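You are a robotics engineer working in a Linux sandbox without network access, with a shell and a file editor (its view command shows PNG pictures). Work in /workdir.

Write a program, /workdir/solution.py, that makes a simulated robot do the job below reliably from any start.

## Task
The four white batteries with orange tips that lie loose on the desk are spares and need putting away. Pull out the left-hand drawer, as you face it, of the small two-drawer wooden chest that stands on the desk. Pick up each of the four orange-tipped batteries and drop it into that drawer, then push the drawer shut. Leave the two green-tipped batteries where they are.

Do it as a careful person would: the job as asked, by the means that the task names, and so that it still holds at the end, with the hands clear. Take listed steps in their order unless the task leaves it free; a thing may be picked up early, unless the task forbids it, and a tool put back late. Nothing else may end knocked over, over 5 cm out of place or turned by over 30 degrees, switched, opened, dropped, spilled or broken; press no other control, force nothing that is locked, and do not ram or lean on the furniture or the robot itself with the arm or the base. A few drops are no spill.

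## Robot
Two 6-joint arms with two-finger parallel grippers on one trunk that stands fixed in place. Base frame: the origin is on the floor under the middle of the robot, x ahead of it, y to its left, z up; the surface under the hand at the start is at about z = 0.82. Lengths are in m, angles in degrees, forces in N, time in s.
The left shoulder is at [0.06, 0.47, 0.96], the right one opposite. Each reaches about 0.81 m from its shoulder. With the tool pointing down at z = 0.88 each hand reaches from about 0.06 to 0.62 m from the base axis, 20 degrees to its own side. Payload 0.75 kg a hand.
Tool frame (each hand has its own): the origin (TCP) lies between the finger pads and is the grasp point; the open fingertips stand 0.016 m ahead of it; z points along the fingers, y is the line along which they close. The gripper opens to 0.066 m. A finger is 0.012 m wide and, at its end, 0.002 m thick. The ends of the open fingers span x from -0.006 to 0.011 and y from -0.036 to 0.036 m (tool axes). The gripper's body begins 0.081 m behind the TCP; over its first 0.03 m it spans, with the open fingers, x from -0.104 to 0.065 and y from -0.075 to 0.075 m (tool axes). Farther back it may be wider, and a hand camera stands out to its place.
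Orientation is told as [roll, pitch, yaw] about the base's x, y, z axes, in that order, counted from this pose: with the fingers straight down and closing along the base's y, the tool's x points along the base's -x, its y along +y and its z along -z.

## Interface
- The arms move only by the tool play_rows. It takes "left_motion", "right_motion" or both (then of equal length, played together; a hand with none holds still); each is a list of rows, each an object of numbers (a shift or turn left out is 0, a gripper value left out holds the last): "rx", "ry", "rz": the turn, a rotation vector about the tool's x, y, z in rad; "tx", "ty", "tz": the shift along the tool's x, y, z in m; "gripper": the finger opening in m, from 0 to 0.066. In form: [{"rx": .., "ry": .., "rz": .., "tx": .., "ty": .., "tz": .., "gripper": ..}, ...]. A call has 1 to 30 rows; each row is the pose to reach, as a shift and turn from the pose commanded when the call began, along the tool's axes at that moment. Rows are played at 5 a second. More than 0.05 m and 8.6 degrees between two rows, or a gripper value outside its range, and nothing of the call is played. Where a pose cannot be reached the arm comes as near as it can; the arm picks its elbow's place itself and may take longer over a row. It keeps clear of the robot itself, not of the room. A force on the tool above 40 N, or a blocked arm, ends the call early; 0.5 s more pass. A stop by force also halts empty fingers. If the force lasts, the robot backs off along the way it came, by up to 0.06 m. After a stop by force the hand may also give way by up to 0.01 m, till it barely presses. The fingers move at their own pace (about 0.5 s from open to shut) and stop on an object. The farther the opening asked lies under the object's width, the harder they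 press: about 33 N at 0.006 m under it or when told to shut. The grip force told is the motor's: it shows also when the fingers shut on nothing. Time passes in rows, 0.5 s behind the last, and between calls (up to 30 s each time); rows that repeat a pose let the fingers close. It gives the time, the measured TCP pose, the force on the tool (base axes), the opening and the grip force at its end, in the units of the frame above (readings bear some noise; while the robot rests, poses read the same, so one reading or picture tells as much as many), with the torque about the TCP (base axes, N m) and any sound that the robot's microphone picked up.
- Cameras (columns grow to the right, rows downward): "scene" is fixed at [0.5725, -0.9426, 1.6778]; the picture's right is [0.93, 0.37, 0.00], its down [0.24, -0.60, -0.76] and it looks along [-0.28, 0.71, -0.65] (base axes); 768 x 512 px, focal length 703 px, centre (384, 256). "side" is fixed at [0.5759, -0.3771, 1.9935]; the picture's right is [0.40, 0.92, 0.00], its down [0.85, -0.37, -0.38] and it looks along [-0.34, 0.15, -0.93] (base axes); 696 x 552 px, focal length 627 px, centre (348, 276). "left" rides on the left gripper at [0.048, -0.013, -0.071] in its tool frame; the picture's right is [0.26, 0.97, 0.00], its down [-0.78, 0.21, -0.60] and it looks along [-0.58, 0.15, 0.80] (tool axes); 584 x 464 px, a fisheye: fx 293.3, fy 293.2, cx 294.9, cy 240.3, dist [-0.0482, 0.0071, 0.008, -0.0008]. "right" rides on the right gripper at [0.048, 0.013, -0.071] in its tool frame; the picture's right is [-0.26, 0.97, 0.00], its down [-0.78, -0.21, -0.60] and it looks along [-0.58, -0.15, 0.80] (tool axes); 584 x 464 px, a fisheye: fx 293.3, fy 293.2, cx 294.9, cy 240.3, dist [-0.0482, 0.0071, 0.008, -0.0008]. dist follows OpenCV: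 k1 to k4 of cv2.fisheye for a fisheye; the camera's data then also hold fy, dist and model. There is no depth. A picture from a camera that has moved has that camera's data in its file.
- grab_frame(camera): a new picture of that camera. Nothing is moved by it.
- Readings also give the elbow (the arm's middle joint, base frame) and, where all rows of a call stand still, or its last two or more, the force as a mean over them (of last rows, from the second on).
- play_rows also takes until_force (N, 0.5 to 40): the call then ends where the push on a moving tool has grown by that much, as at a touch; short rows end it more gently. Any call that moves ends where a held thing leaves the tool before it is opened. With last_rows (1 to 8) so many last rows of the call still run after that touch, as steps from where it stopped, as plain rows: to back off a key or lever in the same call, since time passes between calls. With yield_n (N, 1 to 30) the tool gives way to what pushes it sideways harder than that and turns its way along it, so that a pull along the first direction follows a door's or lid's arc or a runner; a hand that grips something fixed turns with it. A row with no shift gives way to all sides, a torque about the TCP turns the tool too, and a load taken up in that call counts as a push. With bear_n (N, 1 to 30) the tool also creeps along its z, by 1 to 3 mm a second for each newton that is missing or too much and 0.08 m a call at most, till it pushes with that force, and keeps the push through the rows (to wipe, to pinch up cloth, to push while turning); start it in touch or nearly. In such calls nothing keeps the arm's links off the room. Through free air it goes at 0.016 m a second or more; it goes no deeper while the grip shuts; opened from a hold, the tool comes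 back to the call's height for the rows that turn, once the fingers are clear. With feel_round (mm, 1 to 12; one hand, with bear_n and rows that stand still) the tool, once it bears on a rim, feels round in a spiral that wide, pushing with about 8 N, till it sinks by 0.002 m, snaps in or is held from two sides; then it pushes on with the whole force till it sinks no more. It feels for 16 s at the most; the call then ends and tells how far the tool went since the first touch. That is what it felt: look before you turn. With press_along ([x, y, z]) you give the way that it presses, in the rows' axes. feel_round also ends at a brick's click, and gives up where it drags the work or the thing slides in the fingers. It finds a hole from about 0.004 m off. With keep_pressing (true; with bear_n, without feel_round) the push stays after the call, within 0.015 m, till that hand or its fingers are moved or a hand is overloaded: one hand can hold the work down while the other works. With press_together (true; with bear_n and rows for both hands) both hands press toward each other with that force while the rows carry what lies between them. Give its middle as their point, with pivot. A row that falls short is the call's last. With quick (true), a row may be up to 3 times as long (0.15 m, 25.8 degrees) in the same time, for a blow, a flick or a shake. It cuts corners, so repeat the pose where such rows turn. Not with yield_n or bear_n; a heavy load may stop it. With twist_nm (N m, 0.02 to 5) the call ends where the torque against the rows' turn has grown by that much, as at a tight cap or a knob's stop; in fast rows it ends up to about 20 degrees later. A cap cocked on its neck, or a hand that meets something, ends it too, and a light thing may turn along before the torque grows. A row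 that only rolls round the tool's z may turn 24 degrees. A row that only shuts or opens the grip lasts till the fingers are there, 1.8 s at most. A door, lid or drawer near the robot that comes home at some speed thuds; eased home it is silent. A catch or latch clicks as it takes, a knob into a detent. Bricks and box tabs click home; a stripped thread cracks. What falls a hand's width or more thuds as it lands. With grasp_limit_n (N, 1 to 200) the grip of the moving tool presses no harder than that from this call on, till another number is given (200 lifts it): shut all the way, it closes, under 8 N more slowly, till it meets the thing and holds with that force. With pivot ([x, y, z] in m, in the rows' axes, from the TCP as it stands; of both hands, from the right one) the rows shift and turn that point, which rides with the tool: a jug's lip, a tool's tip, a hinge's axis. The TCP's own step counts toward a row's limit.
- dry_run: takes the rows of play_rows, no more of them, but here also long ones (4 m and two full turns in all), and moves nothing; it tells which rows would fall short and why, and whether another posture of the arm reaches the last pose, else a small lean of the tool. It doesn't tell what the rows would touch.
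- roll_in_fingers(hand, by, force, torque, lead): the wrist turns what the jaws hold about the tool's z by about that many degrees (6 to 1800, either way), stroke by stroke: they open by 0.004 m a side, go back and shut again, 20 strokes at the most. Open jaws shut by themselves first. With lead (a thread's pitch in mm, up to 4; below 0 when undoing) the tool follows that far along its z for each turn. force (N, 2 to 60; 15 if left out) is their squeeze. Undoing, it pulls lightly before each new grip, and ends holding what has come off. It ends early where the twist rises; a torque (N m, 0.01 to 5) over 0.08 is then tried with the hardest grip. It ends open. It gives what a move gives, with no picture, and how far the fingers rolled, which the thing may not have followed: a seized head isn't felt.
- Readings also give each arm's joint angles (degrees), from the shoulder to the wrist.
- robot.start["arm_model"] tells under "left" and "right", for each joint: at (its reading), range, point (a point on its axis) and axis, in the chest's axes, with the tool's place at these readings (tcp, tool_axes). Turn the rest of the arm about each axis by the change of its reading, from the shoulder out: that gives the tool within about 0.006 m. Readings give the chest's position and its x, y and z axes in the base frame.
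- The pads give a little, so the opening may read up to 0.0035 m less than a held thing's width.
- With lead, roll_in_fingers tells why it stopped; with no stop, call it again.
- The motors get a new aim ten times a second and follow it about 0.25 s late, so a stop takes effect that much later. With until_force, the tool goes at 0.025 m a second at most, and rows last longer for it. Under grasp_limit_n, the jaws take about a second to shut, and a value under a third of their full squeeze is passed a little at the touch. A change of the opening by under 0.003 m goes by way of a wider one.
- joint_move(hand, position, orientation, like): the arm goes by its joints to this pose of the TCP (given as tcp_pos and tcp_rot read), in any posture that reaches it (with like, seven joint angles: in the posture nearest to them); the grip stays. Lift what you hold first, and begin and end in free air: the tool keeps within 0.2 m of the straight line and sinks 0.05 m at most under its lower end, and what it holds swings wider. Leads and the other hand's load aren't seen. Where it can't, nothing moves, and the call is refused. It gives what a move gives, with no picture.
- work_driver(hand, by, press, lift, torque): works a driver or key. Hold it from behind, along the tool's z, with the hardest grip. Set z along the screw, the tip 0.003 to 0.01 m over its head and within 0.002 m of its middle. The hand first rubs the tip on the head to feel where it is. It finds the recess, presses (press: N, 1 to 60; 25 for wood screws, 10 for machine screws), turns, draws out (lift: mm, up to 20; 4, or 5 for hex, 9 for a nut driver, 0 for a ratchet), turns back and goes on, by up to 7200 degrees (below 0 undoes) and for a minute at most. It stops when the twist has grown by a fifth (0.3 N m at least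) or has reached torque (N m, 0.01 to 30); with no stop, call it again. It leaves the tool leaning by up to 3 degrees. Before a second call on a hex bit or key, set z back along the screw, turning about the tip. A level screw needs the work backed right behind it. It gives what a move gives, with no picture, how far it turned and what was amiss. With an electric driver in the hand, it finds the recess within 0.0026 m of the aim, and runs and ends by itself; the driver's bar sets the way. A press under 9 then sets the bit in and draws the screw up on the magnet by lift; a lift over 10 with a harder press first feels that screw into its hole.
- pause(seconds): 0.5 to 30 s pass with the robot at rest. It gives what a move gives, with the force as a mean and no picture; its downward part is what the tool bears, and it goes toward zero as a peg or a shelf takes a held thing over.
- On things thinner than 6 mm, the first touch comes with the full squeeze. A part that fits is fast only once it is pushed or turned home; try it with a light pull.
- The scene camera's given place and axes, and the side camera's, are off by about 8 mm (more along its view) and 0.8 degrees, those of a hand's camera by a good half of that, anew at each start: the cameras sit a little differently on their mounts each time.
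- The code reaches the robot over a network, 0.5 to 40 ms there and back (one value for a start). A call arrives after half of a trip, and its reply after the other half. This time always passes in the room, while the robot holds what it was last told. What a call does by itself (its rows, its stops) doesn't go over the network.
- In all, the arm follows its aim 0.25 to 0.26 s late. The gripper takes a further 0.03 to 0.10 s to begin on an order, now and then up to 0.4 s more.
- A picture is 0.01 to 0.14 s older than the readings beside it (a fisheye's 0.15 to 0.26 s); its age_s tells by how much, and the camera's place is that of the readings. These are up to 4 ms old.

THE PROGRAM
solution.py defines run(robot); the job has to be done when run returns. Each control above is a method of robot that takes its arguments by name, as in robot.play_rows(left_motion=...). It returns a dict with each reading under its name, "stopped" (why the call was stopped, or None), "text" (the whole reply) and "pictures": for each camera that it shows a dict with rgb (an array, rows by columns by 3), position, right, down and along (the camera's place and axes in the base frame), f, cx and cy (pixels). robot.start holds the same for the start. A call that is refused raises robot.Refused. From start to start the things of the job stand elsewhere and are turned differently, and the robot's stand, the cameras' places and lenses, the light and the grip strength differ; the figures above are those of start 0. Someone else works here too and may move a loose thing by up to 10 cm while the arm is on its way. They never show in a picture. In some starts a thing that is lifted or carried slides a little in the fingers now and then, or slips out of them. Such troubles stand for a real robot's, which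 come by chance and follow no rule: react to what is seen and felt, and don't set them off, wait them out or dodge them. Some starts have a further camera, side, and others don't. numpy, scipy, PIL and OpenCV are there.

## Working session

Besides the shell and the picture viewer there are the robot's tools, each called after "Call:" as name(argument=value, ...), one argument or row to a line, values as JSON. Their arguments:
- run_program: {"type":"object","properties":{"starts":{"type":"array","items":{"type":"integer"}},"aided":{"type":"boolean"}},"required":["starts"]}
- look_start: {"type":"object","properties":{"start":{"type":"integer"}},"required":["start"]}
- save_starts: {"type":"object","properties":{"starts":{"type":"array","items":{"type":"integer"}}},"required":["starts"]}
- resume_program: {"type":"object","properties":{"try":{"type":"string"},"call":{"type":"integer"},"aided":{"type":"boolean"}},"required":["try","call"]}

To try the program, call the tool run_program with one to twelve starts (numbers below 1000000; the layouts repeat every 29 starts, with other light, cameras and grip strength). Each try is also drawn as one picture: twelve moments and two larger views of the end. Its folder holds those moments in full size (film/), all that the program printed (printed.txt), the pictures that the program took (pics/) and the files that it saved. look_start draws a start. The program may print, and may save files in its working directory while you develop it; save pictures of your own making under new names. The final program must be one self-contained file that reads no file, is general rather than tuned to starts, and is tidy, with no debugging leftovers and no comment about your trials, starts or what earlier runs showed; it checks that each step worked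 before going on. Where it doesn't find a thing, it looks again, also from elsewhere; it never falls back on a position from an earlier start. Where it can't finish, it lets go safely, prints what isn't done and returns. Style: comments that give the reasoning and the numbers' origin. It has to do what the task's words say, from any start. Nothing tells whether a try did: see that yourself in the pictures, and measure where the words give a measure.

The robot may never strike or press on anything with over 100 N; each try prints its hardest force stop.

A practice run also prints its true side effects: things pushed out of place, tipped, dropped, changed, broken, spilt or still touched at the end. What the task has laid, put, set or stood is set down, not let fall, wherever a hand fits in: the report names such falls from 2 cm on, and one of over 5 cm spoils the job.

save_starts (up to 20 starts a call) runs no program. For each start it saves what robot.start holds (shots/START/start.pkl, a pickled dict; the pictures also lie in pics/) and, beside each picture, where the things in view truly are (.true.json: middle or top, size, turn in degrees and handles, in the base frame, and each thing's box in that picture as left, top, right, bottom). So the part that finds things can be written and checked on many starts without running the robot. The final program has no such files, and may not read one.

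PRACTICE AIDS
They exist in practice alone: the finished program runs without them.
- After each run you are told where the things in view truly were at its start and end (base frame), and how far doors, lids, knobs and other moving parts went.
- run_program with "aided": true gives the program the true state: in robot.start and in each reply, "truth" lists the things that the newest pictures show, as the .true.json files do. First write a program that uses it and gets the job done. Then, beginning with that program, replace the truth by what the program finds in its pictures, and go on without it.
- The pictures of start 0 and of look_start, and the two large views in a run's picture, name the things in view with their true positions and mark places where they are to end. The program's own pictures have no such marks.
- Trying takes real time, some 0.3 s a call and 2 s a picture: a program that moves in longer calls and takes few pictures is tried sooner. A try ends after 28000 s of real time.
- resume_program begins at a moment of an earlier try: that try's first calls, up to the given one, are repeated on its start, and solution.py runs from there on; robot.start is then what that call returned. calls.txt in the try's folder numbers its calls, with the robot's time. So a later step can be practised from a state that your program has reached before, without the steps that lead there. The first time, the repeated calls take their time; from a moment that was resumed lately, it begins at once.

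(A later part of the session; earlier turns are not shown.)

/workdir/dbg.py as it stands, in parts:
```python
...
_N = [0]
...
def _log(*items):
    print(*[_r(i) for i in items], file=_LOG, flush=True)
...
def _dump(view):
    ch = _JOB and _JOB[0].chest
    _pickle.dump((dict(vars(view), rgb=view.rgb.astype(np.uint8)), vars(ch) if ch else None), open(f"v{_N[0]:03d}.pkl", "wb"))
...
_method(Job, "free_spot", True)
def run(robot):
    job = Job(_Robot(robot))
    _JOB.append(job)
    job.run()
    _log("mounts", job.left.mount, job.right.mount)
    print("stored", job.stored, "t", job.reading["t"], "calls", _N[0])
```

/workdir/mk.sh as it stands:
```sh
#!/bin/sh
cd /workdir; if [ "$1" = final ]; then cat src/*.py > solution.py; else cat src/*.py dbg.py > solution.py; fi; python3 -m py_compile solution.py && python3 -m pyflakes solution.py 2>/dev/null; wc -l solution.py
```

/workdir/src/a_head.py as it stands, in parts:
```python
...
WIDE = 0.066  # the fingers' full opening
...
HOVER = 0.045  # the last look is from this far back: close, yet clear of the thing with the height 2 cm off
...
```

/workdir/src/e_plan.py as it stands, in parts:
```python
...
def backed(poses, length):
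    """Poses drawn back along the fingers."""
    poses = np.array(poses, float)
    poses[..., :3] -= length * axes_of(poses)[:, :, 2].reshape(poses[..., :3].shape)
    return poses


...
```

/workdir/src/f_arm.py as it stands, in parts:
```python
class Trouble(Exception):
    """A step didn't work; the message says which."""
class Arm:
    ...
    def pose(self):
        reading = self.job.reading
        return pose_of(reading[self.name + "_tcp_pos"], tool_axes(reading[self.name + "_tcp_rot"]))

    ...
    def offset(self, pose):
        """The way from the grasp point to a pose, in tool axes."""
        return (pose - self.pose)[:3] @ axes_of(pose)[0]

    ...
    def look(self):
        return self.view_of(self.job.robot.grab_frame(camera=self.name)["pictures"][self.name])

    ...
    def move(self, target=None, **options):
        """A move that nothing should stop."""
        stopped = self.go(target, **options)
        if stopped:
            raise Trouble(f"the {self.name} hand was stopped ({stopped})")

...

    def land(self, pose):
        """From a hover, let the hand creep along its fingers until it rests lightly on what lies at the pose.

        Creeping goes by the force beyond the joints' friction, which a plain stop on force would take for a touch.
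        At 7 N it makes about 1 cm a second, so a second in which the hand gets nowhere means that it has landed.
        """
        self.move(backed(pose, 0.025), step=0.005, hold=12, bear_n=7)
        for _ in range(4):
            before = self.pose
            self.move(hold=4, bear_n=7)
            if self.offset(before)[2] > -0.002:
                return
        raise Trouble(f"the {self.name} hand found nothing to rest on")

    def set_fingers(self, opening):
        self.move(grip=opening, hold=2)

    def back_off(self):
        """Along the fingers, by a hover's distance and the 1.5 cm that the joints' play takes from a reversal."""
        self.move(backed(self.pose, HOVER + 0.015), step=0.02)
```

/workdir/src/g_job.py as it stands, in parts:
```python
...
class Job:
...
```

```bash
cd /workdir; cut -c1-190 runs/011_start1/log.txt | head -150
```

```text
>> regroup
>> find_chest
#1 t=2.6 l [0.279, 0.473, 1.119] [-1, -1, 0] err [-1, 3, -1] F [10, -1, 8] w 0.0659  
#2 t=5.3 r [0.279, -0.254, 1.027] [52, -1, 0] err [-1, -4, -3] F [0, -8, 0] w 0.0659  
#3 picture right
   chest_in -> [[0.441, -0.113, 0.896], -0.612]
>> survey
#4 t=7.7 r [0.28, -0.467, 1.118] [0, 0, 0] err [0, 3, -2] F [-8, 2, -11] w 0.0659  
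#5 picture side
   cells_in -> [[0.292, 0.327, 56.0], [0.284, 0.175, 224.0], [0.373, 0.323, 282.0], [0.259, 0.04, 124.0]]
>> handle_next
#6 t=14.4 r [0.25, 0.107, 1.055] [9, 26, 0] err [2, -2, -5] F [-9, -27, -10] w 0.0659  
#7 picture right
   bare_margin -> 
   free_spot = [0.239, 0.129, 73.343]
>> pick right [0.259, 0.04, 124.0] [[0.259, 0.04, 0.836, -0.0, 0.0, 124.0], 0.0, 0.0, 0.0, 0.05, 50.0] [0.239, 0.129, 73.343]
#8 t=19.9 r [0.257, 0.045, 1.029] [3, 9, 124] err [-2, 5, -17] F [4, 12, -2] w 0.0659  
#9 picture right
   cells_in -> [[0.293, 0.182, 228.0], [0.259, 0.045, 120.0]]
#10 t=21.7 r [0.262, 0.048, 0.901] [1, 2, 120] err [2, 3, 20] F [-2, -5, 2] w 0.0499  
#11 picture right
   cells_in -> [[0.262, 0.041, 120.0]]
#12 t=26.5 r [0.262, 0.043, 0.837] [0, 0, 120] err [0, 2, -24] F [2, 7, 11] w 0.0495 {'bear_n': 7} 
#13 t=28.1 r [0.262, 0.042, 0.837] [0, 0, 120] err [0, 0, 0] F [1, 6, 10] w 0.0495 {'bear_n': 7} 
#14 t=29.4 r [0.265, 0.043, 0.836] [0, 1, 119] err [2, 0, 0] F [-3, -8, 6] w 0.0125  
#15 t=30.8 r [0.262, 0.035, 0.864] [-1, -3, 119] err [-2, -7, -32] F [-1, -3, -9] w 0.0121  
>> lay_down
#16 t=32.9 r [0.236, 0.113, 0.898] [5, 18, 74] err [2, 2, 5] F [10, 28, 0] w 0.0121  
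#17 t=37.5 r [0.244, 0.145, 0.842] [6, 20, 74] err [7, 23, -18] F [-6, -22, 10] w 0.0121 {'bear_n': 7} 
#18 t=39.0 r [0.244, 0.146, 0.841] [6, 21, 74] err [0, 1, 0] F [-6, -25, 12] w 0.0121 {'bear_n': 7} 
#19 t=40.4 r [0.249, 0.145, 0.842] [7, 20, 73] err [5, -1, 1] F [-7, -28, 12] w 0.0296  
#20 t=41.7 r [0.237, 0.124, 0.862] [6, 18, 73] err [-5, 0, -36] F [8, 27, -3] w 0.03  
>> handle_next
>> open_drawer
#21 t=46.4 r [0.363, -0.111, 0.966] [49, 0, -1] err [-2, 1, 4] F [6, 15, -3] w 0.0659  
#22 picture right
   knob_in -> [0.441, -0.119, 0.889]
#23 t=48.1 r [0.407, -0.121, 0.931] [51, 0, -1] err [1, -2, 13] F [-3, -1, 6] w 0.0659  
#24 picture right
   knob_in -> [0.443, -0.121, 0.891]
#25 t=52.4 r [0.443, -0.12, 0.882] [49, -1, -1] err [19, 0, -25] F [-18, -14, 6] w 0.0659 {'bear_n': 7} 
#26 t=54.0 r [0.443, -0.12, 0.882] [49, -1, -1] err [0, 0, 0] F [-18, -12, 6] w 0.0659 {'bear_n': 7} 
#27 t=55.5 r [0.444, -0.123, 0.881] [49, -2, -2] err [1, -3, -1] F [-17, -8, 10] w 0.0175  
#28 t=59.5 r [0.288, -0.125, 0.879] [50, -2, -1] err [13, -4, -2] F [5, 8, 0] w 0.0175 {'yield_n': 4} 
#29 t=61.0 r [0.283, -0.123, 0.878] [50, -1, -1] err [-5, 1, -2] F [2, 7, -2] w 0.0655  
#30 t=62.4 r [0.236, -0.124, 0.91] [50, -2, 0] err [-1, -2, -7] F [2, 4, -7] w 0.0655  
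#31 t=63.7 r [0.234, -0.126, 1.046] [50, -2, 0] err [-2, -2, 0] F [1, -1, -9] w 0.0655  
#32 t=69.5 r [0.376, -0.124, 1.055] [0, 1, -179] err [0, 0, 9] F [-16, -16, -10] w 0.0655  
#33 picture right
   rim_in -> [0.01, 0.01, 0.0]
#34 t=71.3 r [0.379, -0.122, 1.021] [0, 1, -179] err [3, 1, 6] F [3, 2, 7] w 0.0655  
#35 picture right
   rim_in -> [0.01, 0.01, -0.004]
#36 t=73.0 r [0.376, -0.124, 0.989] [0, 0, -179] err [0, 0, -1] F [4, 5, 6] w 0.0655  
#37 picture right
   rim_in -> [0.01, 0.008, -0.004]
>> handle_next
>> pick right [0.239, 0.129, 73.343] [[0.239, 0.129, 0.836, 5.159, 17.245, 73.343], 0.0, 0.0, 18.0, 0.05, 46.76] None
#38 t=77.0 r [0.375, -0.125, 1.04] [0, -1, -179] err [-2, -1, -6] F [-14, -15, -7] w 0.0655  
#39 t=80.8 r [0.219, 0.064, 1.044] [5, 17, 74] err [-1, 0, -2] F [-4, -15, -5] w 0.0655  
#40 picture right
   cells_in -> [[0.29, 0.181, 224.0], [0.24, 0.157, 76.0], [0.388, 0.328, 276.0]]
#41 t=82.7 r [0.236, 0.139, 0.879] [6, 23, 76] err [0, 0, 1] F [-4, -15, 0] w 0.0296  
#42 picture right
   cells_in -> [[0.245, 0.154, 74.0]]
#43 t=83.7 r [0.24, 0.139, 0.879] [6, 23, 74] err [0, 3, 2] F [1, 7, 4] w 0.0296  
#44 picture right
   cells_in -> [[0.245, 0.153, 74.0]]
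#45 t=87.7 r [0.246, 0.156, 0.842] [6, 24, 74] err [4, 12, -16] F [-4, -14, 11] w 0.0296 {'bear_n': 7} 
#46 t=89.3 r [0.246, 0.156, 0.842] [6, 24, 74] err [0, 0, 0] F [-4, -15, 11] w 0.0296 {'bear_n': 7} 
#47 t=90.6 r [0.242, 0.159, 0.842] [6, 25, 74] err [-5, 3, 0] F [-6, -15, 9] w 0.0121  
#48 t=92.0 r [0.239, 0.131, 0.862] [5, 22, 73] err [2, -3, -34] F [8, 27, -4] w 0.0121  
>> drop_in
#49 t=93.5 r [0.24, 0.129, 1.042] [7, 29, 74] err [1, -3, -4] F [2, 5, -4] w 0.0121  
#50 t=95.7 r [0.383, -0.113, 1.047] [-1, 2, 73] err [-3, 0, 1] F [0, -1, -7] w 0.0121  
#51 t=99.3 r [0.387, -0.117, 1.058] [1, 1, -180] err [1, -3, 12] F [1, 4, 2] w 0.0121  
#52 t=100.2 r [0.388, -0.114, 0.995] [1, 1, -179] err [2, 0, 5] F [5, 6, 6] w 0.0121  
#53 t=104.7 r [0.384, -0.113, 0.897] [0, 0, -179] err [-2, 1, 1] F [4, 2, 6] w 0.0121 {'until_force': 20} 
#54 t=106.1 r [0.384, -0.112, 0.895] [0, 0, -179] err [0, 0, -2] F [4, 4, 5] w 0.0261  
#55 t=107.8 r [0.385, -0.111, 1.033] [-1, -1, -179] err [1, 1, -13] F [-8, -9, -7] w 0.0261  
>> handle_next
#56 t=115.3 r [0.283, -0.475, 1.12] [0, 2, 1] err [3, -5, 0] F [10, 0, 6] w 0.0659  
#57 t=118.1 l [0.248, 0.094, 1.055] [0, 1, 1] err [2, -1, -5] F [-6, 15, -9] w 0.0659  
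#58 picture left
   bare_margin -> 
   free_spot = [0.252, 0.075, 70.594]
>> pick left [0.292, 0.327, 56.0] [[0.292, 0.327, 0.836, 0.0, 0.0, 56.0], 0.0, 0.0, 0.0, 0.05, 50.0] [0.252, 0.075, 70.594]
#59 t=122.3 l [0.294, 0.324, 1.041] [-1, 0, 56] err [2, -2, -5] F [9, -7, 4] w 0.0659  
#60 picture left
   cells_in -> [[0.292, 0.307, 60.0], [0.371, 0.309, 286.0]]
#61 t=124.5 l [0.294, 0.307, 0.891] [1, -1, 60] err [2, -1, 10] F [2, 0, 7] w 0.0499  
#62 picture left
   cells_in -> [[0.298, 0.317, 60.0]]
#63 t=125.7 l [0.298, 0.317, 0.88] [0, 0, 60] err [0, 0, -1] F [-2, 0, 4] w 0.0499  
#64 picture left
   cells_in -> [[0.299, 0.316, 60.0]]
#65 t=129.5 l [0.299, 0.316, 0.837] [0, 0, 60] err [0, 0, -24] F [3, -1, 16] w 0.0503 {'bear_n': 7} 
#66 t=131.1 l [0.299, 0.316, 0.837] [0, 0, 60] err [0, 0, 0] F [1, -1, 14] w 0.0503 {'bear_n': 7} 
#67 t=131.8 l [0.298, 0.316, 0.837] [0, 0, 60] err [-1, 0, 0] F [-1, 1, -2] w 0.0222  stopped in row 1 (left hand): the force on the tool passed its limit at 40 N (the readings are from afte
TROUBLE the left hand was stopped (stopped in row 1 (left hand): the force on the tool passed its limit at 40 N (the readings are from after the stop); the commanded pose is now the measured
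>> regroup
#68 t=133.0 l [0.298, 0.316, 0.837] [0, 0, 60] err [0, 0, 0] F [1, -2, -1] w 0.0304  
#69 t=134.3 l [0.295, 0.318, 0.891] [-1, 1, 60] err [-3, 3, -6] F [-2, -1, -10] w 0.0304  
#70 t=135.8 l [0.298, 0.319, 1.043] [-1, 1, 60] err [2, 0, -3] F [1, 0, -9] w 0.0304  
>> survey
#71 t=138.2 l [0.278, 0.47, 1.122] [0, -1, 0] err [-2, 0, 1] F [1, -1, -9] w 0.0659  
#72 picture side
   cells_in -> [[0.293, 0.328, 54.0], [0.284, 0.175, 224.0], [0.373, 0.323, 282.0], [0.399, -0.113, 182.0]]
>> handle_next
#73 t=143.5 l [0.246, 0.097, 1.06] [1, 1, 1] err [0, 2, 0] F [-6, 16, -9] w 0.0659  
#74 picture left
   bare_margin -> 
   free_spot = [0.252, 0.075, 70.594]
>> pick left [0.293, 0.328, 54.0] [[0.293, 0.328, 0.836, 0.0, -0.0, 234.0], 0.0, 0.0, 0.0, 0.05, 50.0] [0.252, 0.075, 70.594]
#75 t=149.4 l [0.293, 0.325, 1.044] [-1, 0, -126] err [0, -3, -2] F [10, -7, 6] w 0.0659  
#76 picture left
   cells_in -> [[0.291, 0.303, 58.0], [0.292, 0.144, 228.0], [0.372, 0.304, 286.0]]
#77 t=151.5 l [0.294, 0.303, 0.887] [1, -1, -123] err [3, 0, 6] F [2, -1, 7] w 0.0499  
#78 picture left
   cells_in -> [[0.297, 0.314, 58.0], [0.375, 0.317, 286.0]]
#79 t=152.7 l [0.297, 0.313, 0.882] [0, 0, -122] err [0, -1, 1] F [1, -2, 6] w 0.0499  
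#80 picture left
   cells_in -> [[0.298, 0.314, 60.0], [0.378, 0.317, 288.0]]
#81 t=156.8 l [0.298, 0.313, 0.837] [0, 0, -120] err [1, 0, -24] F [2, 0, 23] w 0.0507 {'bear_n': 7} 
#82 t=158.3 l [0.298, 0.313, 0.837] [0, 0, -120] err [0, 0, 0] F [1, -1, 24] w 0.0507 {'bear_n': 7} 
#83 t=159.1 l [0.298, 0.314, 0.837] [0, 0, -121] err [-1, 1, 0] F [0, -1, -1] w 0.0413  stopped in row 1 (left hand): the force on the tool passed its limit at 40 N (the readings are from af
TROUBLE the left hand was stopped (stopped in row 1 (left hand): the force on the tool passed its limit at 40 N (the readings are from after the stop); the commanded pose is now the measured
>> regroup
#84 t=160.4 l [0.295, 0.316, 0.89] [-1, 1, -121] err [-3, 3, -7] F [-2, -1, -9] w 0.0413  
#85 t=161.8 l [0.296, 0.315, 1.046] [-1, 1, -121] err [0, -1, 0] F [2, 0, -7] w 0.0413  
>> survey
#86 t=165.9 l [0.278, 0.471, 1.119] [0, -1, 0] err [-2, 1, -1] F [2, 0, -7] w 0.0659  
#87 picture side
   cells_in -> [[0.291, 0.329, 52.0], [0.284, 0.175, 224.0], [0.373, 0.323, 282.0], [0.399, -0.113, 186.0]]
>> handle_next
#88 t=171.3 l [0.249, 0.096, 1.063] [1, 0, 1] err [3, 1, 3] F [-6, 14, -8] w 0.0659  
#89 picture left
   bare_margin -> 
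   free_spot = [0.252, 0.075, 70.594]
>> pick left [0.284, 0.175, 224.0] [[0.284, 0.175, 0.836, 0.0, -0.0, 224.0], 0.0, 0.0, 0.0, 0.05, 50.0] [0.252, 0.075, 70.594]
#90 t=177.7 l [0.283, 0.173, 1.037] [-1, 1, -136] err [0, -2, -9] F [8, -12, 5] w 0.0659  
#91 picture left
   cells_in -> [[0.279, 0.159, 228.0]]
#92 t=179.5 l [0.281, 0.156, 0.892] [1, -1, -132] err [2, -4, 11] F [2, -1, 7] w 0.0499  
#93 picture left
   cells_in -> [[0.286, 0.166, 230.0]]
#94 t=180.8 l [0.285, 0.165, 0.881] [0, 0, -130] err [-1, -1, 0] F [1, -2, 6] w 0.0499  
#95 picture left
   cells_in -> [[0.288, 0.166, 230.0]]
#96 t=184.8 l [0.288, 0.166, 0.838] [0, 0, -130] err [0, 0, -23] F [1, -3, 16] w 0.0503 {'bear_n': 7} 
```

```bash
cd /workdir && for s in 6 25; do grep -B4 "^TROUBLE" runs/011_start$s/log.txt | cut -c1-150; done
```

```text
   knob_in -> [0.454, -0.176, 0.895]
#10 t=19.2 r [0.453, -0.173, 0.893] [50, 0, -1] err [18, 3, -19] F [-20, -13, 6] w 0.0661 {'bear_n': 7} 
#11 t=20.7 r [0.453, -0.172, 0.892] [50, 0, -1] err [0, 0, 0] F [-16, -8, 7] w 0.0661 {'bear_n': 7} 
#12 t=21.6 r [0.453, -0.175, 0.891] [50, -1, -2] err [0, -2, -1] F [-1, 4, 1] w 0.0378  stopped in row 1 (right hand): the force on the tool passed it
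TROUBLE the right hand was stopped (stopped in row 1 (right hand): the force on the tool passed its limit at 40 N (the readings are from after the sto
--
   knob_in -> [0.453, -0.176, 0.896]
#21 t=37.5 r [0.452, -0.173, 0.894] [50, 0, -1] err [18, 3, -18] F [-19, -11, 7] w 0.0661 {'bear_n': 7} 
#22 t=39.0 r [0.453, -0.173, 0.894] [50, 0, -1] err [0, 0, 0] F [-21, -12, 6] w 0.0661 {'bear_n': 7} 
#23 t=39.7 r [0.452, -0.175, 0.892] [49, 0, -2] err [0, -2, -2] F [-3, -4, -1] w 0.0465  stopped in row 1 (right hand): the force on the tool passed i
TROUBLE the right hand was stopped (stopped in row 1 (right hand): the force on the tool passed its limit at 40 N (the readings are from after the sto
--
   knob_in -> [0.453, -0.176, 0.895]
#32 t=55.5 r [0.453, -0.173, 0.893] [50, 0, -1] err [19, 2, -19] F [-20, -12, 7] w 0.0661 {'bear_n': 7} 
#33 t=57.0 r [0.453, -0.173, 0.892] [50, 0, -1] err [0, 0, 0] F [-21, -12, 7] w 0.0661 {'bear_n': 7} 
#34 t=57.8 r [0.453, -0.174, 0.891] [50, 0, -2] err [0, -1, -1] F [-4, -4, -1] w 0.0301  stopped in row 1 (right hand): the force on the tool passed i
TROUBLE the right hand was stopped (stopped in row 1 (right hand): the force on the tool passed its limit at 40 N (the readings are from after the sto
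--
   knob_in -> [0.454, -0.175, 0.895]
#43 t=73.7 r [0.453, -0.172, 0.891] [49, 0, -1] err [18, 3, -20] F [-20, -9, 8] w 0.0661 {'bear_n': 7} 
#44 t=75.2 r [0.453, -0.172, 0.891] [49, 0, -1] err [0, 0, 0] F [-17, -6, 8] w 0.0661 {'bear_n': 7} 
#45 t=76.0 r [0.453, -0.172, 0.89] [49, 0, -1] err [0, 0, -1] F [-3, -3, -1] w 0.0451  stopped in row 1 (right hand): the force on the tool passed its
TROUBLE the right hand was stopped (stopped in row 1 (right hand): the force on the tool passed its limit at 40 N (the readings are from after the sto
--
   cells_in -> [[0.284, 0.258, 282.0]]
#107 t=198.0 l [0.287, 0.254, 0.837] [0, 0, -77] err [3, -4, -24] F [2, 0, 12] w 0.05 {'bear_n': 7} 
#108 t=199.5 l [0.287, 0.254, 0.837] [0, 0, -77] err [0, 0, 0] F [1, 1, 14] w 0.05 {'bear_n': 7} 
#109 t=200.6 l [0.284, 0.253, 0.837] [0, -1, -77] err [-4, -1, 0] F [-3, 2, -1] w 0.0241  stopped in row 1 (left hand): the force on the tool passed i
TROUBLE the left hand was stopped (stopped in row 1 (left hand): the force on the tool passed its limit at 40 N (the readings are from after the stop)
--
   cells_in -> [[0.425, -0.007, 58.0]]
#157 t=294.9 l [0.427, -0.006, 0.839] [-8, -23, -122] err [-1, -9, -19] F [-16, 21, 12] w 0.0508 {'bear_n': 7} 
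#158 t=296.4 l [0.427, -0.006, 0.839] [-8, -23, -122] err [0, 0, 0] F [-14, 19, 12] w 0.0508 {'bear_n': 7} 
#159 t=297.2 l [0.427, -0.009, 0.838] [-8, -24, -122] err [0, -2, -1] F [-7, 6, -1] w 0.0395  stopped in row 1 (left hand): the force on the tool pass
TROUBLE the left hand was stopped (stopped in row 1 (left hand): the force on the tool passed its limit at 40 N (the readings are from after the stop)
   knob_in -> [0.503, -0.132, 0.893]
#43 t=95.3 r [0.504, -0.13, 0.892] [50, 2, 1] err [20, 3, -18] F [-20, -12, 8] w 0.066 {'bear_n': 7} 
#44 t=96.9 r [0.504, -0.129, 0.892] [50, 2, 1] err [0, 0, 0] F [-16, -11, 8] w 0.066 {'bear_n': 7} 
#45 t=97.9 r [0.504, -0.131, 0.891] [50, 2, 1] err [0, -1, 0] F [-6, -7, -7] w 0.0255  stopped in row 1 (right hand): the force on the tool passed its
TROUBLE the right hand was stopped (stopped in row 1 (right hand): the force on the tool passed its limit at 40 N (the readings are from after the sto
--
   knob_in -> [0.503, -0.132, 0.893]
#55 t=115.4 r [0.504, -0.13, 0.89] [50, 2, 2] err [20, 3, -19] F [-21, -12, 8] w 0.066 {'bear_n': 7} 
#56 t=117.0 r [0.504, -0.129, 0.89] [50, 2, 1] err [0, 0, 0] F [-17, -9, 7] w 0.066 {'bear_n': 7} 
#57 t=117.8 r [0.503, -0.129, 0.889] [49, 2, 2] err [-1, 0, -1] F [-4, -3, 0] w 0.0446  stopped in row 1 (right hand): the force on the tool passed it
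TROUBLE the right hand was stopped (stopped in row 1 (right hand): the force on the tool passed its limit at 40 N (the readings are from after the sto
--
   knob_in -> [0.503, -0.132, 0.893]
#66 t=134.4 r [0.504, -0.129, 0.892] [50, 2, 1] err [20, 4, -18] F [-22, -14, 7] w 0.066 {'bear_n': 7} 
#67 t=135.9 r [0.504, -0.128, 0.892] [50, 2, 1] err [0, 0, 0] F [-18, -11, 7] w 0.066 {'bear_n': 7} 
#68 t=136.8 r [0.504, -0.13, 0.891] [50, 1, 1] err [0, -2, -1] F [-5, -3, 1] w 0.0189  stopped in row 1 (right hand): the force on the tool passed its
TROUBLE the right hand was stopped (stopped in row 1 (right hand): the force on the tool passed its limit at 40 N (the readings are from after the sto
--
   cells_in -> [[0.287, 0.335, 138.0]]
#168 t=337.5 l [0.289, 0.335, 0.837] [0, 0, -42] err [2, 0, -24] F [1, 0, 24] w 0.0499 {'bear_n': 7} 
#169 t=339.0 l [0.289, 0.335, 0.837] [0, 0, -42] err [0, 0, 0] F [-2, 3, 22] w 0.0499 {'bear_n': 7} 
#170 t=339.7 l [0.286, 0.332, 0.836] [0, -1, -42] err [-3, -3, 0] F [0, 2, 0] w 0.0225  stopped in row 1 (left hand): the force on the tool passed its
TROUBLE the left hand was stopped (stopped in row 1 (left hand): the force on the tool passed its limit at 40 N (the readings are from after the stop)
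```

```bash
cd /workdir && python3 - <<'EOF'
p='/workdir/src/f_arm.py'; s=open(p).read()
a=s.index('    def land(self, pose):')
s=s[:a]+'''    def land(self, pose):
        """From a hover, let the hand creep along its fingers until it rests on what lies at the pose.

        Creeping goes by the force beyond the joints' friction, which a plain stop on force would take for a touch.
        At 6 N it makes about 1 cm a second, so a second in which the hand gets nowhere means that it has landed.
        """
        # A first short move takes up the joints' play, and the next one mends what that cost sideways.
        self.move(backed(pose, 0.033), step=0.01)
        self.move(backed(pose, 0.022), step=0.005, hold=12, bear_n=6)
        for _ in range(4):
            before = self.pose
            self.move(hold=4, bear_n=6)
            if self.offset(before)[2] > -0.002:
                # Fingers that move while pressed down jam. Easing off by 7 mm, at the arm's 2.5 N a millimetre,
                # takes the push away, and friction keeps the tips where they are.
                self.move(backed(self.pose, 0.007))
                return
        raise Trouble(f"the {self.name} hand found nothing to rest on")

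    def set_fingers(self, opening):
        self.move(grip=opening, hold=2)

    def back_off(self):
        """Draw back along the fingers; twice if need be, as a reversal can lose 3 cm in the joints' play."""
        clear = backed(self.pose, HOVER + 0.015)
        self.move(clear, step=0.02)
        if self.offset(clear)[2] < -0.02:
            self.move(clear, step=0.02)
'''
open(p,'w').write(s)
EOF
./mk.sh; sed -n '150,400p' runs/011_start1/log.txt | cut -c1-150 | tail -42
```

```text
1133 solution.py
   cells_in -> [[0.249, 0.071, 242.0]]
#201 t=394.8 r [0.251, 0.077, 0.843] [4, 7, 62] err [3, 8, -18] F [-2, -4, 4] w 0.0499 {'bear_n': 7} 
#202 t=396.4 r [0.252, 0.078, 0.839] [4, 8, 62] err [1, 2, -3] F [-2, -5, 13] w 0.0495 {'bear_n': 7} 
#203 t=397.9 r [0.252, 0.078, 0.839] [4, 8, 62] err [0, 0, 0] F [-4, -13, 12] w 0.0499 {'bear_n': 7} 
#204 t=399.3 r [0.243, 0.083, 0.839] [3, 8, 62] err [-8, 5, -1] F [-11, -19, 6] w 0.0121  
#205 t=400.7 r [0.246, 0.066, 0.864] [3, 5, 62] err [6, -9, -34] F [3, 9, -5] w 0.0121  
>> drop_in
#206 t=402.2 r [0.246, 0.065, 1.047] [6, 15, 62] err [0, -1, 1] F [2, 6, -3] w 0.0121  
#207 t=404.0 r [0.385, -0.115, 1.052] [0, 2, 62] err [-1, -1, 6] F [-7, -8, -10] w 0.0121  
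#208 t=407.7 r [0.387, -0.117, 1.056] [1, 1, -180] err [1, -3, 10] F [-13, -14, -8] w 0.0121  
#209 t=408.7 r [0.388, -0.113, 0.997] [1, 0, -179] err [2, 1, 7] F [3, 2, 6] w 0.0121  
#210 t=413.3 r [0.386, -0.114, 0.895] [0, 0, -179] err [0, 0, -1] F [3, 2, 6] w 0.0121 {'until_force': 20} 
#211 t=414.6 r [0.385, -0.114, 0.893] [0, 0, -179] err [-1, 0, -2] F [3, 3, 5] w 0.0261  
#212 t=416.4 r [0.385, -0.114, 1.028] [-1, -2, -179] err [0, 0, -18] F [-5, -5, -9] w 0.0261  
>> survey
#213 t=422.1 r [0.28, -0.472, 1.122] [1, 2, 0] err [0, -2, 2] F [10, 1, 6] w 0.0659  
#214 picture side
   cells_in -> []
#215 picture scene
   cells_in -> []
>> shut_drawer
#216 t=425.7 r [0.212, -0.131, 0.96] [50, 0, 1] err [2, -6, -1] F [1, -12, -1] w 0.0659  
#217 picture right
   knob_in -> [0.283, -0.12, 0.888]
#218 t=427.2 r [0.247, -0.117, 0.92] [50, 1, 1] err [-1, 3, 3] F [-3, -5, 4] w 0.0659  
#219 picture right
   knob_in -> [0.283, -0.123, 0.889]
#220 t=428.3 r [0.248, -0.119, 0.918] [50, 1, 0] err [0, 4, 1] F [0, 4, 6] w 0.0659  
#221 picture right
   knob_in -> [0.283, -0.123, 0.889]
#222 t=430.0 r [0.279, -0.124, 0.892] [50, 1, 1] err [-1, -1, 1] F [-1, 3, 6] w 0.0659  
#223 t=433.3 r [0.412, -0.125, 0.887] [49, 0, 1] err [-1, -3, -5] F [-10, -13, 3] w 0.0659  
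#224 t=438.2 r [0.442, -0.121, 0.886] [49, 0, 0] err [-26, 3, -2] F [2, 7, 0] w 0.0659 {'until_force': 18} stopped in row 21 (right hand): the force o
#225 t=439.5 r [0.4, -0.122, 0.917] [49, 0, 0] err [3, -1, -8] F [8, 12, -5] w 0.0659  
>> survey
#226 t=440.9 r [0.397, -0.124, 1.041] [48, -1, 1] err [-3, -2, -5] F [0, -1, -9] w 0.0659  
#227 t=443.6 r [0.277, -0.475, 1.121] [0, 2, 0] err [-3, -5, 1] F [-3, 2, -10] w 0.0659  
#228 picture side
   cells_in -> []
#229 picture scene
   cells_in -> []
mounts [0.002, -0.004, 0.0] [-0.002, -0.006, -0.001]
```

View /workdir/runs/011_start25/film.png

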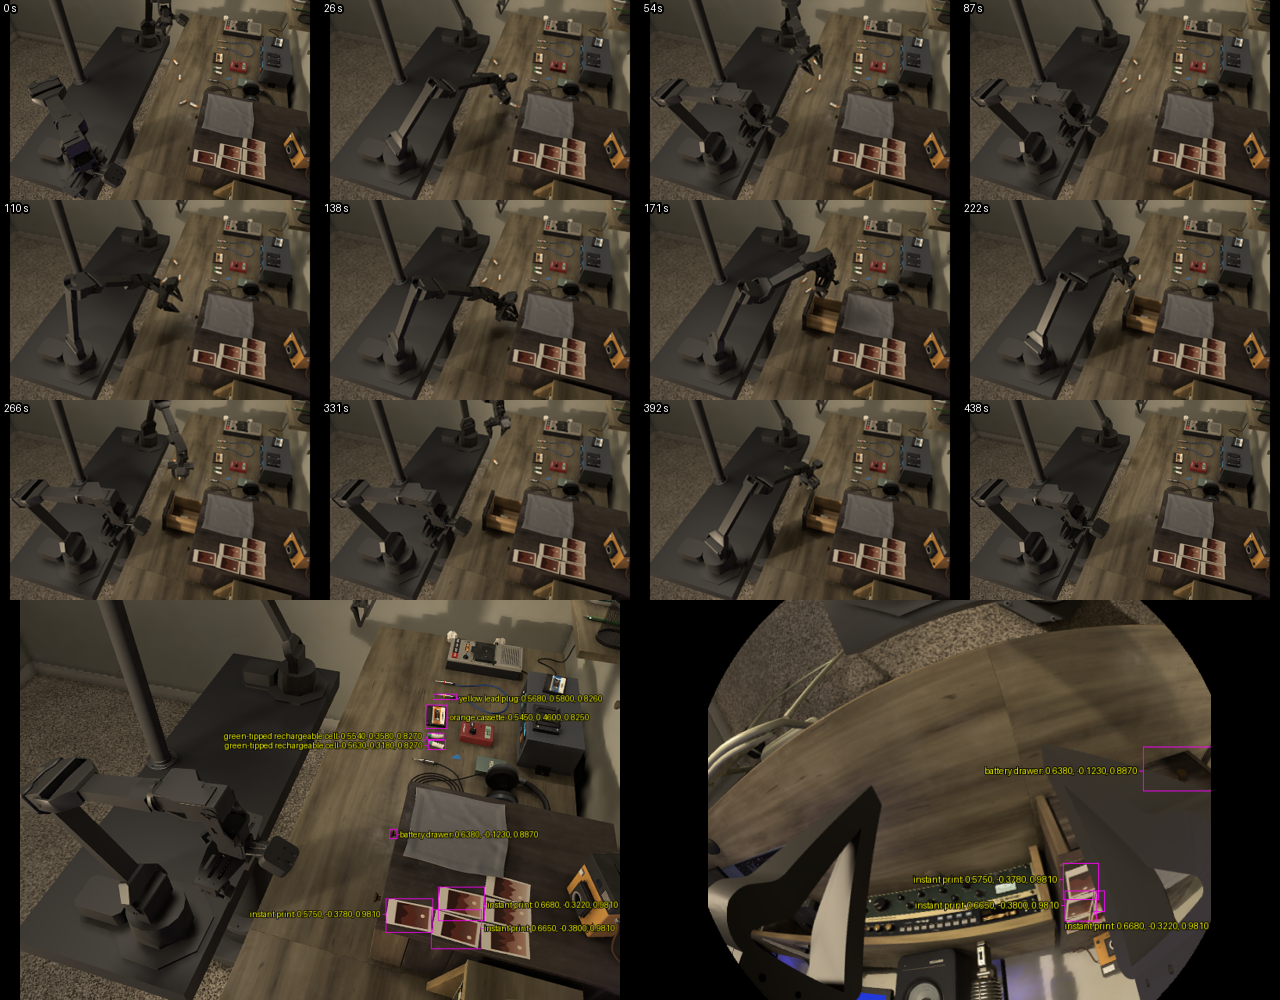

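```bash
cd /workdir && python3 - <<'EOF'
p='/workdir/dbg.py'; s=open(p).read()
s=s.replace('''def run(robot):''','''_drop = Job.drop_in
def _drop2(self):
    _drop(self)
    self.right.move(grip=WIDE, hold=1)
    _dump(self.right.look())
    _log("   DRAWER", self.stored, f"v{_N[0]:03d}.pkl")
Job.drop_in = _drop2
def run(robot):''')
open(p,'w').write(s)
p='/workdir/src/f_arm.py'; s=open(p).read()
s=s.replace('''raise Trouble(f"the {self.name} hand was stopped ({stopped})")''','''raise Trouble(stopped.split(";")[0])''')
open(p,'w').write(s)
EOF
./mk.sh
```

```text
1140 solution.py
```

Call:
run_program(
  starts=[19,13,16,7],
)

```text
start 19: the program ran to its end; ended at 678 s after 365 calls; force stops 0; side effects: none; picture: runs/012_start19/film.png
truly, at the start (base frame, m): battery drawer middle [0.638, -0.123, 0.887], slid to 0.0 (shut 0.0, open 0.165); orange-tipped rechargeable cell middle [0.379, -0.004, 0.827], turned 75.0 degrees; orange-tipped rechargeable cell middle [0.455, 0.131, 0.827], turned 128.0 degrees; orange-tipped rechargeable cell middle [0.484, 0.041, 0.827], turned 49.0 degrees; orange-tipped rechargeable cell middle [0.363, 0.062, 0.827], turned -174.0 degrees; microfibre cloth middle [0.642, -0.142, 0.984], its own corners [[0.534, -0.04, 0.984], [0.539, -0.245, 0.984], [0.745, -0.24, 0.985], [0.74, -0.036, 0.985]], 100% lying open; headphone plug middle [0.55, 0.232, 0.826], turned -90.0 degrees; instant print middle [0.575, -0.378, 0.981], turned -86.0 degrees
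truly, at the end (base frame, m): battery drawer middle [0.638, -0.123, 0.887], slid to -0.0 (shut 0.0, open 0.165); orange-tipped rechargeable cell middle [0.599, -0.144, 0.863], turned 74.0 degrees; instant print middle [0.575, -0.378, 0.981], turned -86.0 degrees; orange cassette middle [0.545, 0.46, 0.825], turned -85.0 degrees; instant print middle [0.665, -0.38, 0.981], turned -92.0 degrees; green-tipped rechargeable cell middle [0.554, 0.358, 0.827], turned -82.0 degrees; instant print middle [0.668, -0.322, 0.981], turned -88.0 degrees; green-tipped rechargeable cell middle [0.563, 0.318, 0.827], turned -102.0 degrees
truly, parts that move: battery drawer slides from 0 (shut) to 165 (open) mm: 0 at the start, 0 to 165 on the way, -0 at the end; adapter drawer slides from 0 (shut) to 165 (open) mm: 0 at the start, 0 to 0 on the way, 0 at the end; tempo knob turns from 0 (shut) to 270 (open) degrees: 68 at the start, 68 to 68 on the way, 68 at the end; metronome start key slides from 0 (shut) to 2 (open) mm: -0 at the start, -0 to -0 on the way, -0 at the end
Trouble: a battery was gone when the hand came close
stored 4 t 677.5 calls 365

start 13: the program ran to its end; ended at 401 s after 217 calls; force stops 0; side effects: none; picture: runs/012_start13/film.png
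truly, at the start (base frame, m): battery drawer middle [0.638, -0.123, 0.887], slid to 0.0 (shut 0.0, open 0.165); orange-tipped rechargeable cell middle [0.34, 0.137, 0.827], turned -91.0 degrees; orange-tipped rechargeable cell middle [0.364, 0.231, 0.827], turned 157.0 degrees; orange-tipped rechargeable cell middle [0.422, 0.022, 0.827], turned -159.0 degrees; orange-tipped rechargeable cell middle [0.353, 0.057, 0.827], turned 30.0 degrees; headphone plug middle [0.55, 0.232, 0.826], turned -90.0 degrees; green-tipped rechargeable cell middle [0.563, 0.318, 0.827], turned -102.0 degrees; headphone cord middle [0.596, 0.127, 0.823]; green-tipped rechargeable cell middle [0.554, 0.358, 0.827], turned -82.0 degrees; instant print middle [0.575, -0.378, 0.981], turned -86.0 degrees
truly, at the end (base frame, m): battery drawer middle [0.638, -0.123, 0.887], slid to -0.0 (shut 0.0, open 0.165); orange-tipped rechargeable cell middle [0.597, -0.121, 0.876], turned -88.0 degrees; instant print middle [0.575, -0.378, 0.981], turned -86.0 degrees; orange cassette middle [0.545, 0.46, 0.825], turned -85.0 degrees; instant print middle [0.665, -0.38, 0.981], turned -92.0 degrees; green-tipped rechargeable cell middle [0.554, 0.358, 0.827], turned -82.0 degrees; yellow lead plug middle [0.568, 0.58, 0.826], turned -90.0 degrees; instant print middle [0.668, -0.322, 0.981], turned -88.0 degrees; green-tipped rechargeable cell middle [0.563, 0.318, 0.827], turned -102.0 degrees
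truly, parts that move: battery drawer slides from 0 (shut) to 165 (open) mm: 0 at the start, 0 to 163.4 on the way, -0 at the end; adapter drawer slides from 0 (shut) to 165 (open) mm: 0 at the start, 0 to 0 on the way, 0 at the end; tempo knob turns from 0 (shut) to 270 (open) degrees: 68 at the start, 68 to 68 on the way, 68 at the end; metronome start key slides from 0 (shut) to 2 (open) mm: -0 at the start, -0 to -0 on the way, -0 at the end
stored 4 t 400.4 calls 217

start 16: the program ran to its end; ended at 403 s after 238 calls; force stops 0; side effects: none; picture: runs/012_start16/film.png
truly, at the start (base frame, m): battery drawer middle [0.588, -0.173, 0.887], slid to 0.0 (shut 0.0, open 0.165); orange-tipped rechargeable cell middle [0.262, -0.053, 0.827], turned 167.0 degrees; orange-tipped rechargeable cell middle [0.411, 0.208, 0.827], turned -69.0 degrees; orange-tipped rechargeable cell middle [0.343, -0.04, 0.827], turned 89.0 degrees; orange-tipped rechargeable cell middle [0.292, 0.094, 0.827], turned -145.0 degrees; headphone plug middle [0.5, 0.182, 0.826], turned -90.0 degrees; instant print middle [0.525, -0.428, 0.981], turned -86.0 degrees; headphone cord middle [0.546, 0.077, 0.823]; green-tipped rechargeable cell middle [0.513, 0.268, 0.827], turned -102.0 degrees; microphone head middle [0.686, -0.635, 1.114], turned to 0.0 degrees (shut 0.0, open 45.0)
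truly, at the end (base frame, m): battery drawer middle [0.588, -0.173, 0.887], slid to -0.0 (shut 0.0, open 0.165); orange-tipped rechargeable cell middle [0.558, -0.155, 0.863], turned -78.0 degrees; instant print middle [0.525, -0.428, 0.981], turned -86.0 degrees; instant print middle [0.615, -0.43, 0.981], turned -92.0 degrees; orange cassette middle [0.495, 0.41, 0.825], turned -85.0 degrees; instant print middle [0.618, -0.372, 0.981], turned -88.0 degrees; adapter drawer middle [0.588, -0.358, 0.887], slid to 0.0 (shut 0.0, open 0.165); green-tipped rechargeable cell middle [0.504, 0.308, 0.827], turned -82.0 degrees; green-tipped rechargeable cell middle [0.513, 0.268, 0.827], turned -102.0 degrees; metronome start key middle [0.61, 0.371, 0.847], slid to -0.0 (shut 0.0, open 0.002); microfibre cloth middle [0.592, -0.192, 0.984], its own corners [[0.484, -0.09, 0.984], [0.489, -0.294, 0.984], [0.695, -0.29, 0.985], [0.69, -0.086, 0.985]], 100% lying open; microphone head middle [0.686, -0.635, 1.114], turned to 0.0 degrees (shut 0.0, open 45.0); tempo knob middle [0.614, 0.334, 0.853], turned to 68.0 degrees (shut 0.0, open 270.0)
truly, parts that move: battery drawer slides from 0 (shut) to 165 (open) mm: 0 at the start, 0 to 165 on the way, -0 at the end; microphone head turns from 0 (shut) to 45 (open) degrees: 0 at the start, 0 to 0 on the way, 0 at the end; metronome start key slides from 0 (shut) to 2 (open) mm: -0 at the start, -0 to -0 on the way, -0 at the end; tempo knob turns from 0 (shut) to 270 (open) degrees: 68 at the start, 68 to 68 on the way, 68 at the end; adapter drawer slides from 0 (shut) to 165 (open) mm: 0 at the start, 0 to 0 on the way, 0 at the end; tape record key slides from 0 (shut) to 2 (open) mm: -0 at the start, -0 to -0 on the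 way, -0 at the end; tape volume knob turns from 0 (shut) to 270 (open) degrees: 135 at the start, 135 to 135 on the way, 135 at the end
Trouble: a battery was gone when the hand came close
stored 4 t 402.8 calls 238

start 7: the program ran to its end; ended at 253 s after 128 calls; force stops 0; side effects: none; picture: runs/012_start7/film.png
truly, at the start (base frame, m): battery drawer middle [0.588, -0.073, 0.887], slid to 0.0 (shut 0.0, open 0.165); orange-tipped rechargeable cell middle [0.228, 0.073, 0.827], turned -75.0 degrees; orange-tipped rechargeable cell middle [0.391, 0.139, 0.827], turned 114.0 degrees; orange-tipped rechargeable cell middle [0.368, 0.09, 0.827], turned -94.0 degrees; orange-tipped rechargeable cell middle [0.324, 0.226, 0.827], turned 180.0 degrees; microfibre cloth middle [0.592, -0.092, 0.984], its own corners [[0.484, 0.01, 0.984], [0.489, -0.194, 0.984], [0.695, -0.19, 0.985], [0.69, 0.014, 0.985]], 100% lying open; instant print middle [0.525, -0.328, 0.981], turned -86.0 degrees; headphone plug middle [0.5, 0.282, 0.826], turned -90.0 degrees; headphone cord middle [0.546, 0.177, 0.823]; green-tipped rechargeable cell middle [0.513, 0.368, 0.827], turned -102.0 degrees; instant print middle [0.618, -0.272, 0.981], turned -88.0 degrees; green-tipped rechargeable cell middle [0.504, 0.408, 0.827], turned -82.0 degrees; adapter drawer middle [0.588, -0.258, 0.887], slid to 0.0 (shut 0.0, open 0.165); instant print middle [0.615, -0.33, 0.981], turned -92.0 degrees
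truly, at the end (base frame, m): battery drawer middle [0.588, -0.073, 0.887], slid to -0.0 (shut 0.0, open 0.165); orange-tipped rechargeable cell middle [0.554, -0.09, 0.863], turned -94.0 degrees; orange-tipped rechargeable cell middle [0.391, 0.139, 0.827], turned 114.0 degrees; orange-tipped rechargeable cell middle [0.27, 0.159, 0.827], turned 166.0 degrees; orange-tipped rechargeable cell middle [0.324, 0.226, 0.827], turned 180.0 degrees; instant print middle [0.525, -0.328, 0.981], turned -86.0 degrees; orange cassette middle [0.495, 0.51, 0.825], turned -85.0 degrees; green-tipped rechargeable cell middle [0.513, 0.368, 0.827], turned -102.0 degrees; instant print middle [0.615, -0.33, 0.981], turned -92.0 degrees; headphone plug middle [0.5, 0.282, 0.826], turned -90.0 degrees; microphone head middle [0.686, -0.535, 1.114], turned to 0.0 degrees (shut 0.0, open 45.0); instant print middle [0.618, -0.272, 0.981], turned -88.0 degrees; tempo knob middle [0.614, 0.434, 0.853], turned to 68.0 degrees (shut 0.0, open 270.0); ribbed chrome microphone middle [0.686, -0.536, 1.019], turned -78.0 degrees; guitar pick middle [0.578, 0.334, 0.821], turned -60.0 degrees; input load knob middle [0.639, -0.525, 0.876], turned to 190.0 degrees (shut 0.0, open 270.0)
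truly, parts that move: battery drawer slides from 0 (shut) to 165 (open) mm: 0 at the start, 0 to 165 on the way, -0 at the end; adapter drawer slides from 0 (shut) to 165 (open) mm: 0 at the start, 0 to 0 on the way, 0 at the end; metronome start key slides from 0 (shut) to 2 (open) mm: -0 at the start, -0 to -0 on the way, -0 at the end; tempo knob turns from 0 (shut) to 270 (open) degrees: 68 at the start, 68 to 68 on the way, 68 at the end; microphone head turns from 0 (shut) to 45 (open) degrees: 0 at the start, 0 to 0 on the way, 0 at the end; input load knob turns from 0 (shut) to 270 (open) degrees: 190 at the start, 190 to 190 on the way, 190 at the end; bass knob turns from 0 (shut) to 270 (open) degrees: 135 at the start, 135 to 135 on the way, 135 at the end
Trouble: there is no free place on the desk to pass a battery on
Trouble: there is no free place on the desk to pass a battery on
Trouble: there is no free place on the desk to pass a battery on
Trouble: there is no free place on the desk to pass a battery on
Trouble: there is no free place on the desk to pass a battery on
Trouble: there is no free place on the desk to pass a battery on
Trouble: there is no free place on the desk to pass a battery on
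Trouble: there is no free place on the desk to pass a battery on
Trouble: there is no free place on the desk to pass a battery on
Trouble: there is no free place on the desk to pass a battery on
Trouble: there is no free place on the desk to pass a battery on
Trouble: there is no free place on the desk to pass a battery on
Not done: only 1 of the 4 batteries are known to be in the drawer.
stored 1 t 253.1 calls 128
```

```bash
cd /workdir; grep -E "^>>|free_spot|TROUBLE|DRAWER" runs/012_start19/log.txt | cut -c1-170; echo; grep -E "^>>|free_spot|TROUBLE|DRAWER" runs/012_start7/log.txt | cut -c1-170 | head -24; for s in 19 16; do grep -B7 "^TROUBLE" runs/012_start$s/log.txt | cut -c1-170; done
```

```text
>> regroup
>> find_chest
>> survey
>> handle_next
   free_spot = [0.322, 0.113, 65.843]
>> pick right [0.385, -0.008, 344.0] [[0.385, -0.008, 0.836, 5.768, -1.654, 524.0], 0.0, 0.0, -6.0, 0.05, 49.64] [0.322, 0.113, 65.843]
>> lay_down
>> handle_next
   free_spot = [0.294, 0.052, 65.869]
>> pick left [0.489, 0.037, 322.0] [[0.489, 0.037, 0.836, 27.334, -13.742, 502.0], 0.0, 0.0, -30.0, 0.044, 33.122] [0.294, 0.052, 65.869]
>> lay_down
>> handle_next
>> open_drawer
>> handle_next
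>> pick right [0.322, 0.113, 65.843] [[0.322, 0.113, 0.836, 15.296, 19.443, 65.843], 0.0, 0.0, 24.0, 0.049, 41.427] None
>> drop_in
   DRAWER 1 v097.pkl
>> handle_next
   free_spot = [0.318, 0.147, 67.306]
>> pick left [0.461, 0.128, 38.0] [[0.461, 0.128, 0.836, 0.0, 0.0, 38.0], 0.0, 0.0, 0.0, 0.05, 50.0] [0.318, 0.147, 67.306]
>> lay_down
>> handle_next
>> pick right [0.318, 0.147, 67.306] [[0.318, 0.147, 0.836, 11.574, 27.677, 67.306], 0.0, 0.0, 30.0, 0.05, 41.0] None
TROUBLE a battery was gone when the hand came close
>> regroup
>> survey
>> handle_next
   free_spot = [0.273, 0.187, 72.031]
>> pick left [0.323, 0.143, 66.0] [[0.323, 0.143, 0.836, 0.0, -0.0, 246.0], 0.0, 0.0, 0.0, 0.05, 50.0] [0.273, 0.187, 72.031]
>> lay_down
>> handle_next
   free_spot = [0.318, 0.127, 66.63]
>> pick left [0.273, 0.187, 72.031] [[0.273, 0.187, 0.836, 0.0, 0.0, 72.031], 0.0, 0.0, 0.0, 0.05, 50.0] [0.318, 0.127, 66.63]
>> lay_down
>> handle_next
   free_spot = [0.273, 0.167, 71.508]
>> pick left [0.318, 0.127, 66.63] [[0.318, 0.127, 0.836, 0.0, -0.0, 246.63], 0.0, 0.0, 0.0, 0.05, 50.0] [0.273, 0.167, 71.508]
>> lay_down
>> handle_next
>> pick right [0.273, 0.167, 71.508] [[0.273, 0.167, 0.836, 9.515, 28.451, 71.508], 0.0, 0.0, 30.0, 0.05, 41.0] None
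>> drop_in
   DRAWER 2 v212.pkl
>> handle_next
   free_spot = [0.318, 0.147, 67.306]
>> pick left [0.3, 0.046, 248.0] [[0.3, 0.046, 0.836, -6.743, -16.689, 248.0], 0.0, 0.0, 18.0, 0.05, 46.76] [0.318, 0.147, 67.306]
>> lay_down
>> handle_next
   free_spot = [0.288, 0.087, 67.749]
>> pick left [0.318, 0.147, 67.306] [[0.318, 0.147, 0.836, 0.0, -0.0, 247.306], 0.0, 0.0, 0.0, 0.05, 50.0] [0.288, 0.087, 67.749]
>> lay_down
>> handle_next
>> pick right [0.288, 0.087, 67.749] [[0.288, 0.087, 0.836, 4.544, 11.106, 67.749], 0.0, 0.0, 12.0, 0.049, 47.206] None
>> drop_in
   DRAWER 3 v283.pkl
>> handle_next
   free_spot = [0.318, 0.147, 67.306]
>> pick left [0.368, 0.059, 94.0] [[0.368, 0.059, 0.836, 1.674, -23.942, 94.0], 0.0, 0.0, -24.0, 0.05, 44.24] [0.318, 0.147, 67.306]
>> lay_down
>> handle_next
   free_spot = [0.303, 0.087, 66.439]
>> pick left [0.318, 0.147, 67.306] [[0.318, 0.147, 0.836, 0.0, -0.0, 247.306], 0.0, 0.0, 0.0, 0.05, 50.0] [0.303, 0.087, 66.439]
>> lay_down
>> handle_next
>> pick right [0.303, 0.087, 66.439] [[0.303, 0.087, 0.836, 10.296, 8.601, 66.439], 0.0, 0.0, 12.0, 0.05, 46.4] None
>> drop_in
   DRAWER 4 v350.pkl
>> survey
>> shut_drawer
>> survey

>> regroup
>> find_chest
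>> survey
>> handle_next
   free_spot = [0.274, 0.162, 71.264]
>> pick left [0.363, 0.095, 176.0] [[0.363, 0.095, 0.836, -0.0, 0.0, 176.0], 0.0, 0.0, 0.0, 0.05, 50.0] [0.274, 0.162, 71.264]
>> lay_down
>> handle_next
>> open_drawer
>> handle_next
>> pick right [0.221, 0.077, 196.0] [[0.221, 0.077, 0.836, 5.768, 1.654, 196.0], 0.0, 0.0, -6.0, 0.05, 49.64] None
>> drop_in
   DRAWER 1 v069.pkl
>> handle_next
TROUBLE there is no free place on the desk to pass a battery on
>> regroup
>> survey
>> handle_next
TROUBLE there is no free place on the desk to pass a battery on
>> regroup
>> survey
>> handle_next
TROUBLE there is no free place on the desk to pass a battery on
>> regroup
   cells_in -> [[0.382, 0.049, 102.0], [0.333, 0.127, 66.0]]
#122 t=229.6 r [0.32, 0.109, 1.048] [19, 28, 66] err [0, 1, 2] F [-9, -23, -8] w 0.0499  
#123 t=230.4 r [0.32, 0.112, 1.023] [18, 26, 66] err [0, 3, 7] F [0, 4, 7] w 0.0499  
#124 t=236.9 r [0.319, 0.107, 0.87] [17, 24, 66] err [-2, -1, -5] F [-6, -13, 2] w 0.0499 {'until_force': 22} 
#125 t=237.9 r [0.32, 0.108, 0.871] [18, 25, 66] err [0, 0, -4] F [-1, 1, 2] w 0.0499  
#126 picture right
   cells_in -> [[0.372, 0.063, 108.0]]
TROUBLE a battery was gone when the hand came close
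   cells_in -> [[0.253, 0.031, 66.0], [0.438, 0.233, 204.0], [0.35, 0.063, 240.0], [0.303, 0.11, 126.0]]
#74 t=123.6 r [0.251, 0.033, 0.885] [0, 0, 66] err [-2, 2, 4] F [1, 4, 5] w 0.0496  
#75 picture right
   cells_in -> [[0.244, 0.025, 70.0], [0.293, 0.104, 132.0]]
#76 t=124.7 r [0.245, 0.024, 0.868] [-1, -1, 69] err [1, -2, -13] F [7, 16, 1] w 0.0496  
#77 picture right
   cells_in -> [[0.292, 0.105, 126.0]]
TROUBLE a battery was gone when the hand came close
```

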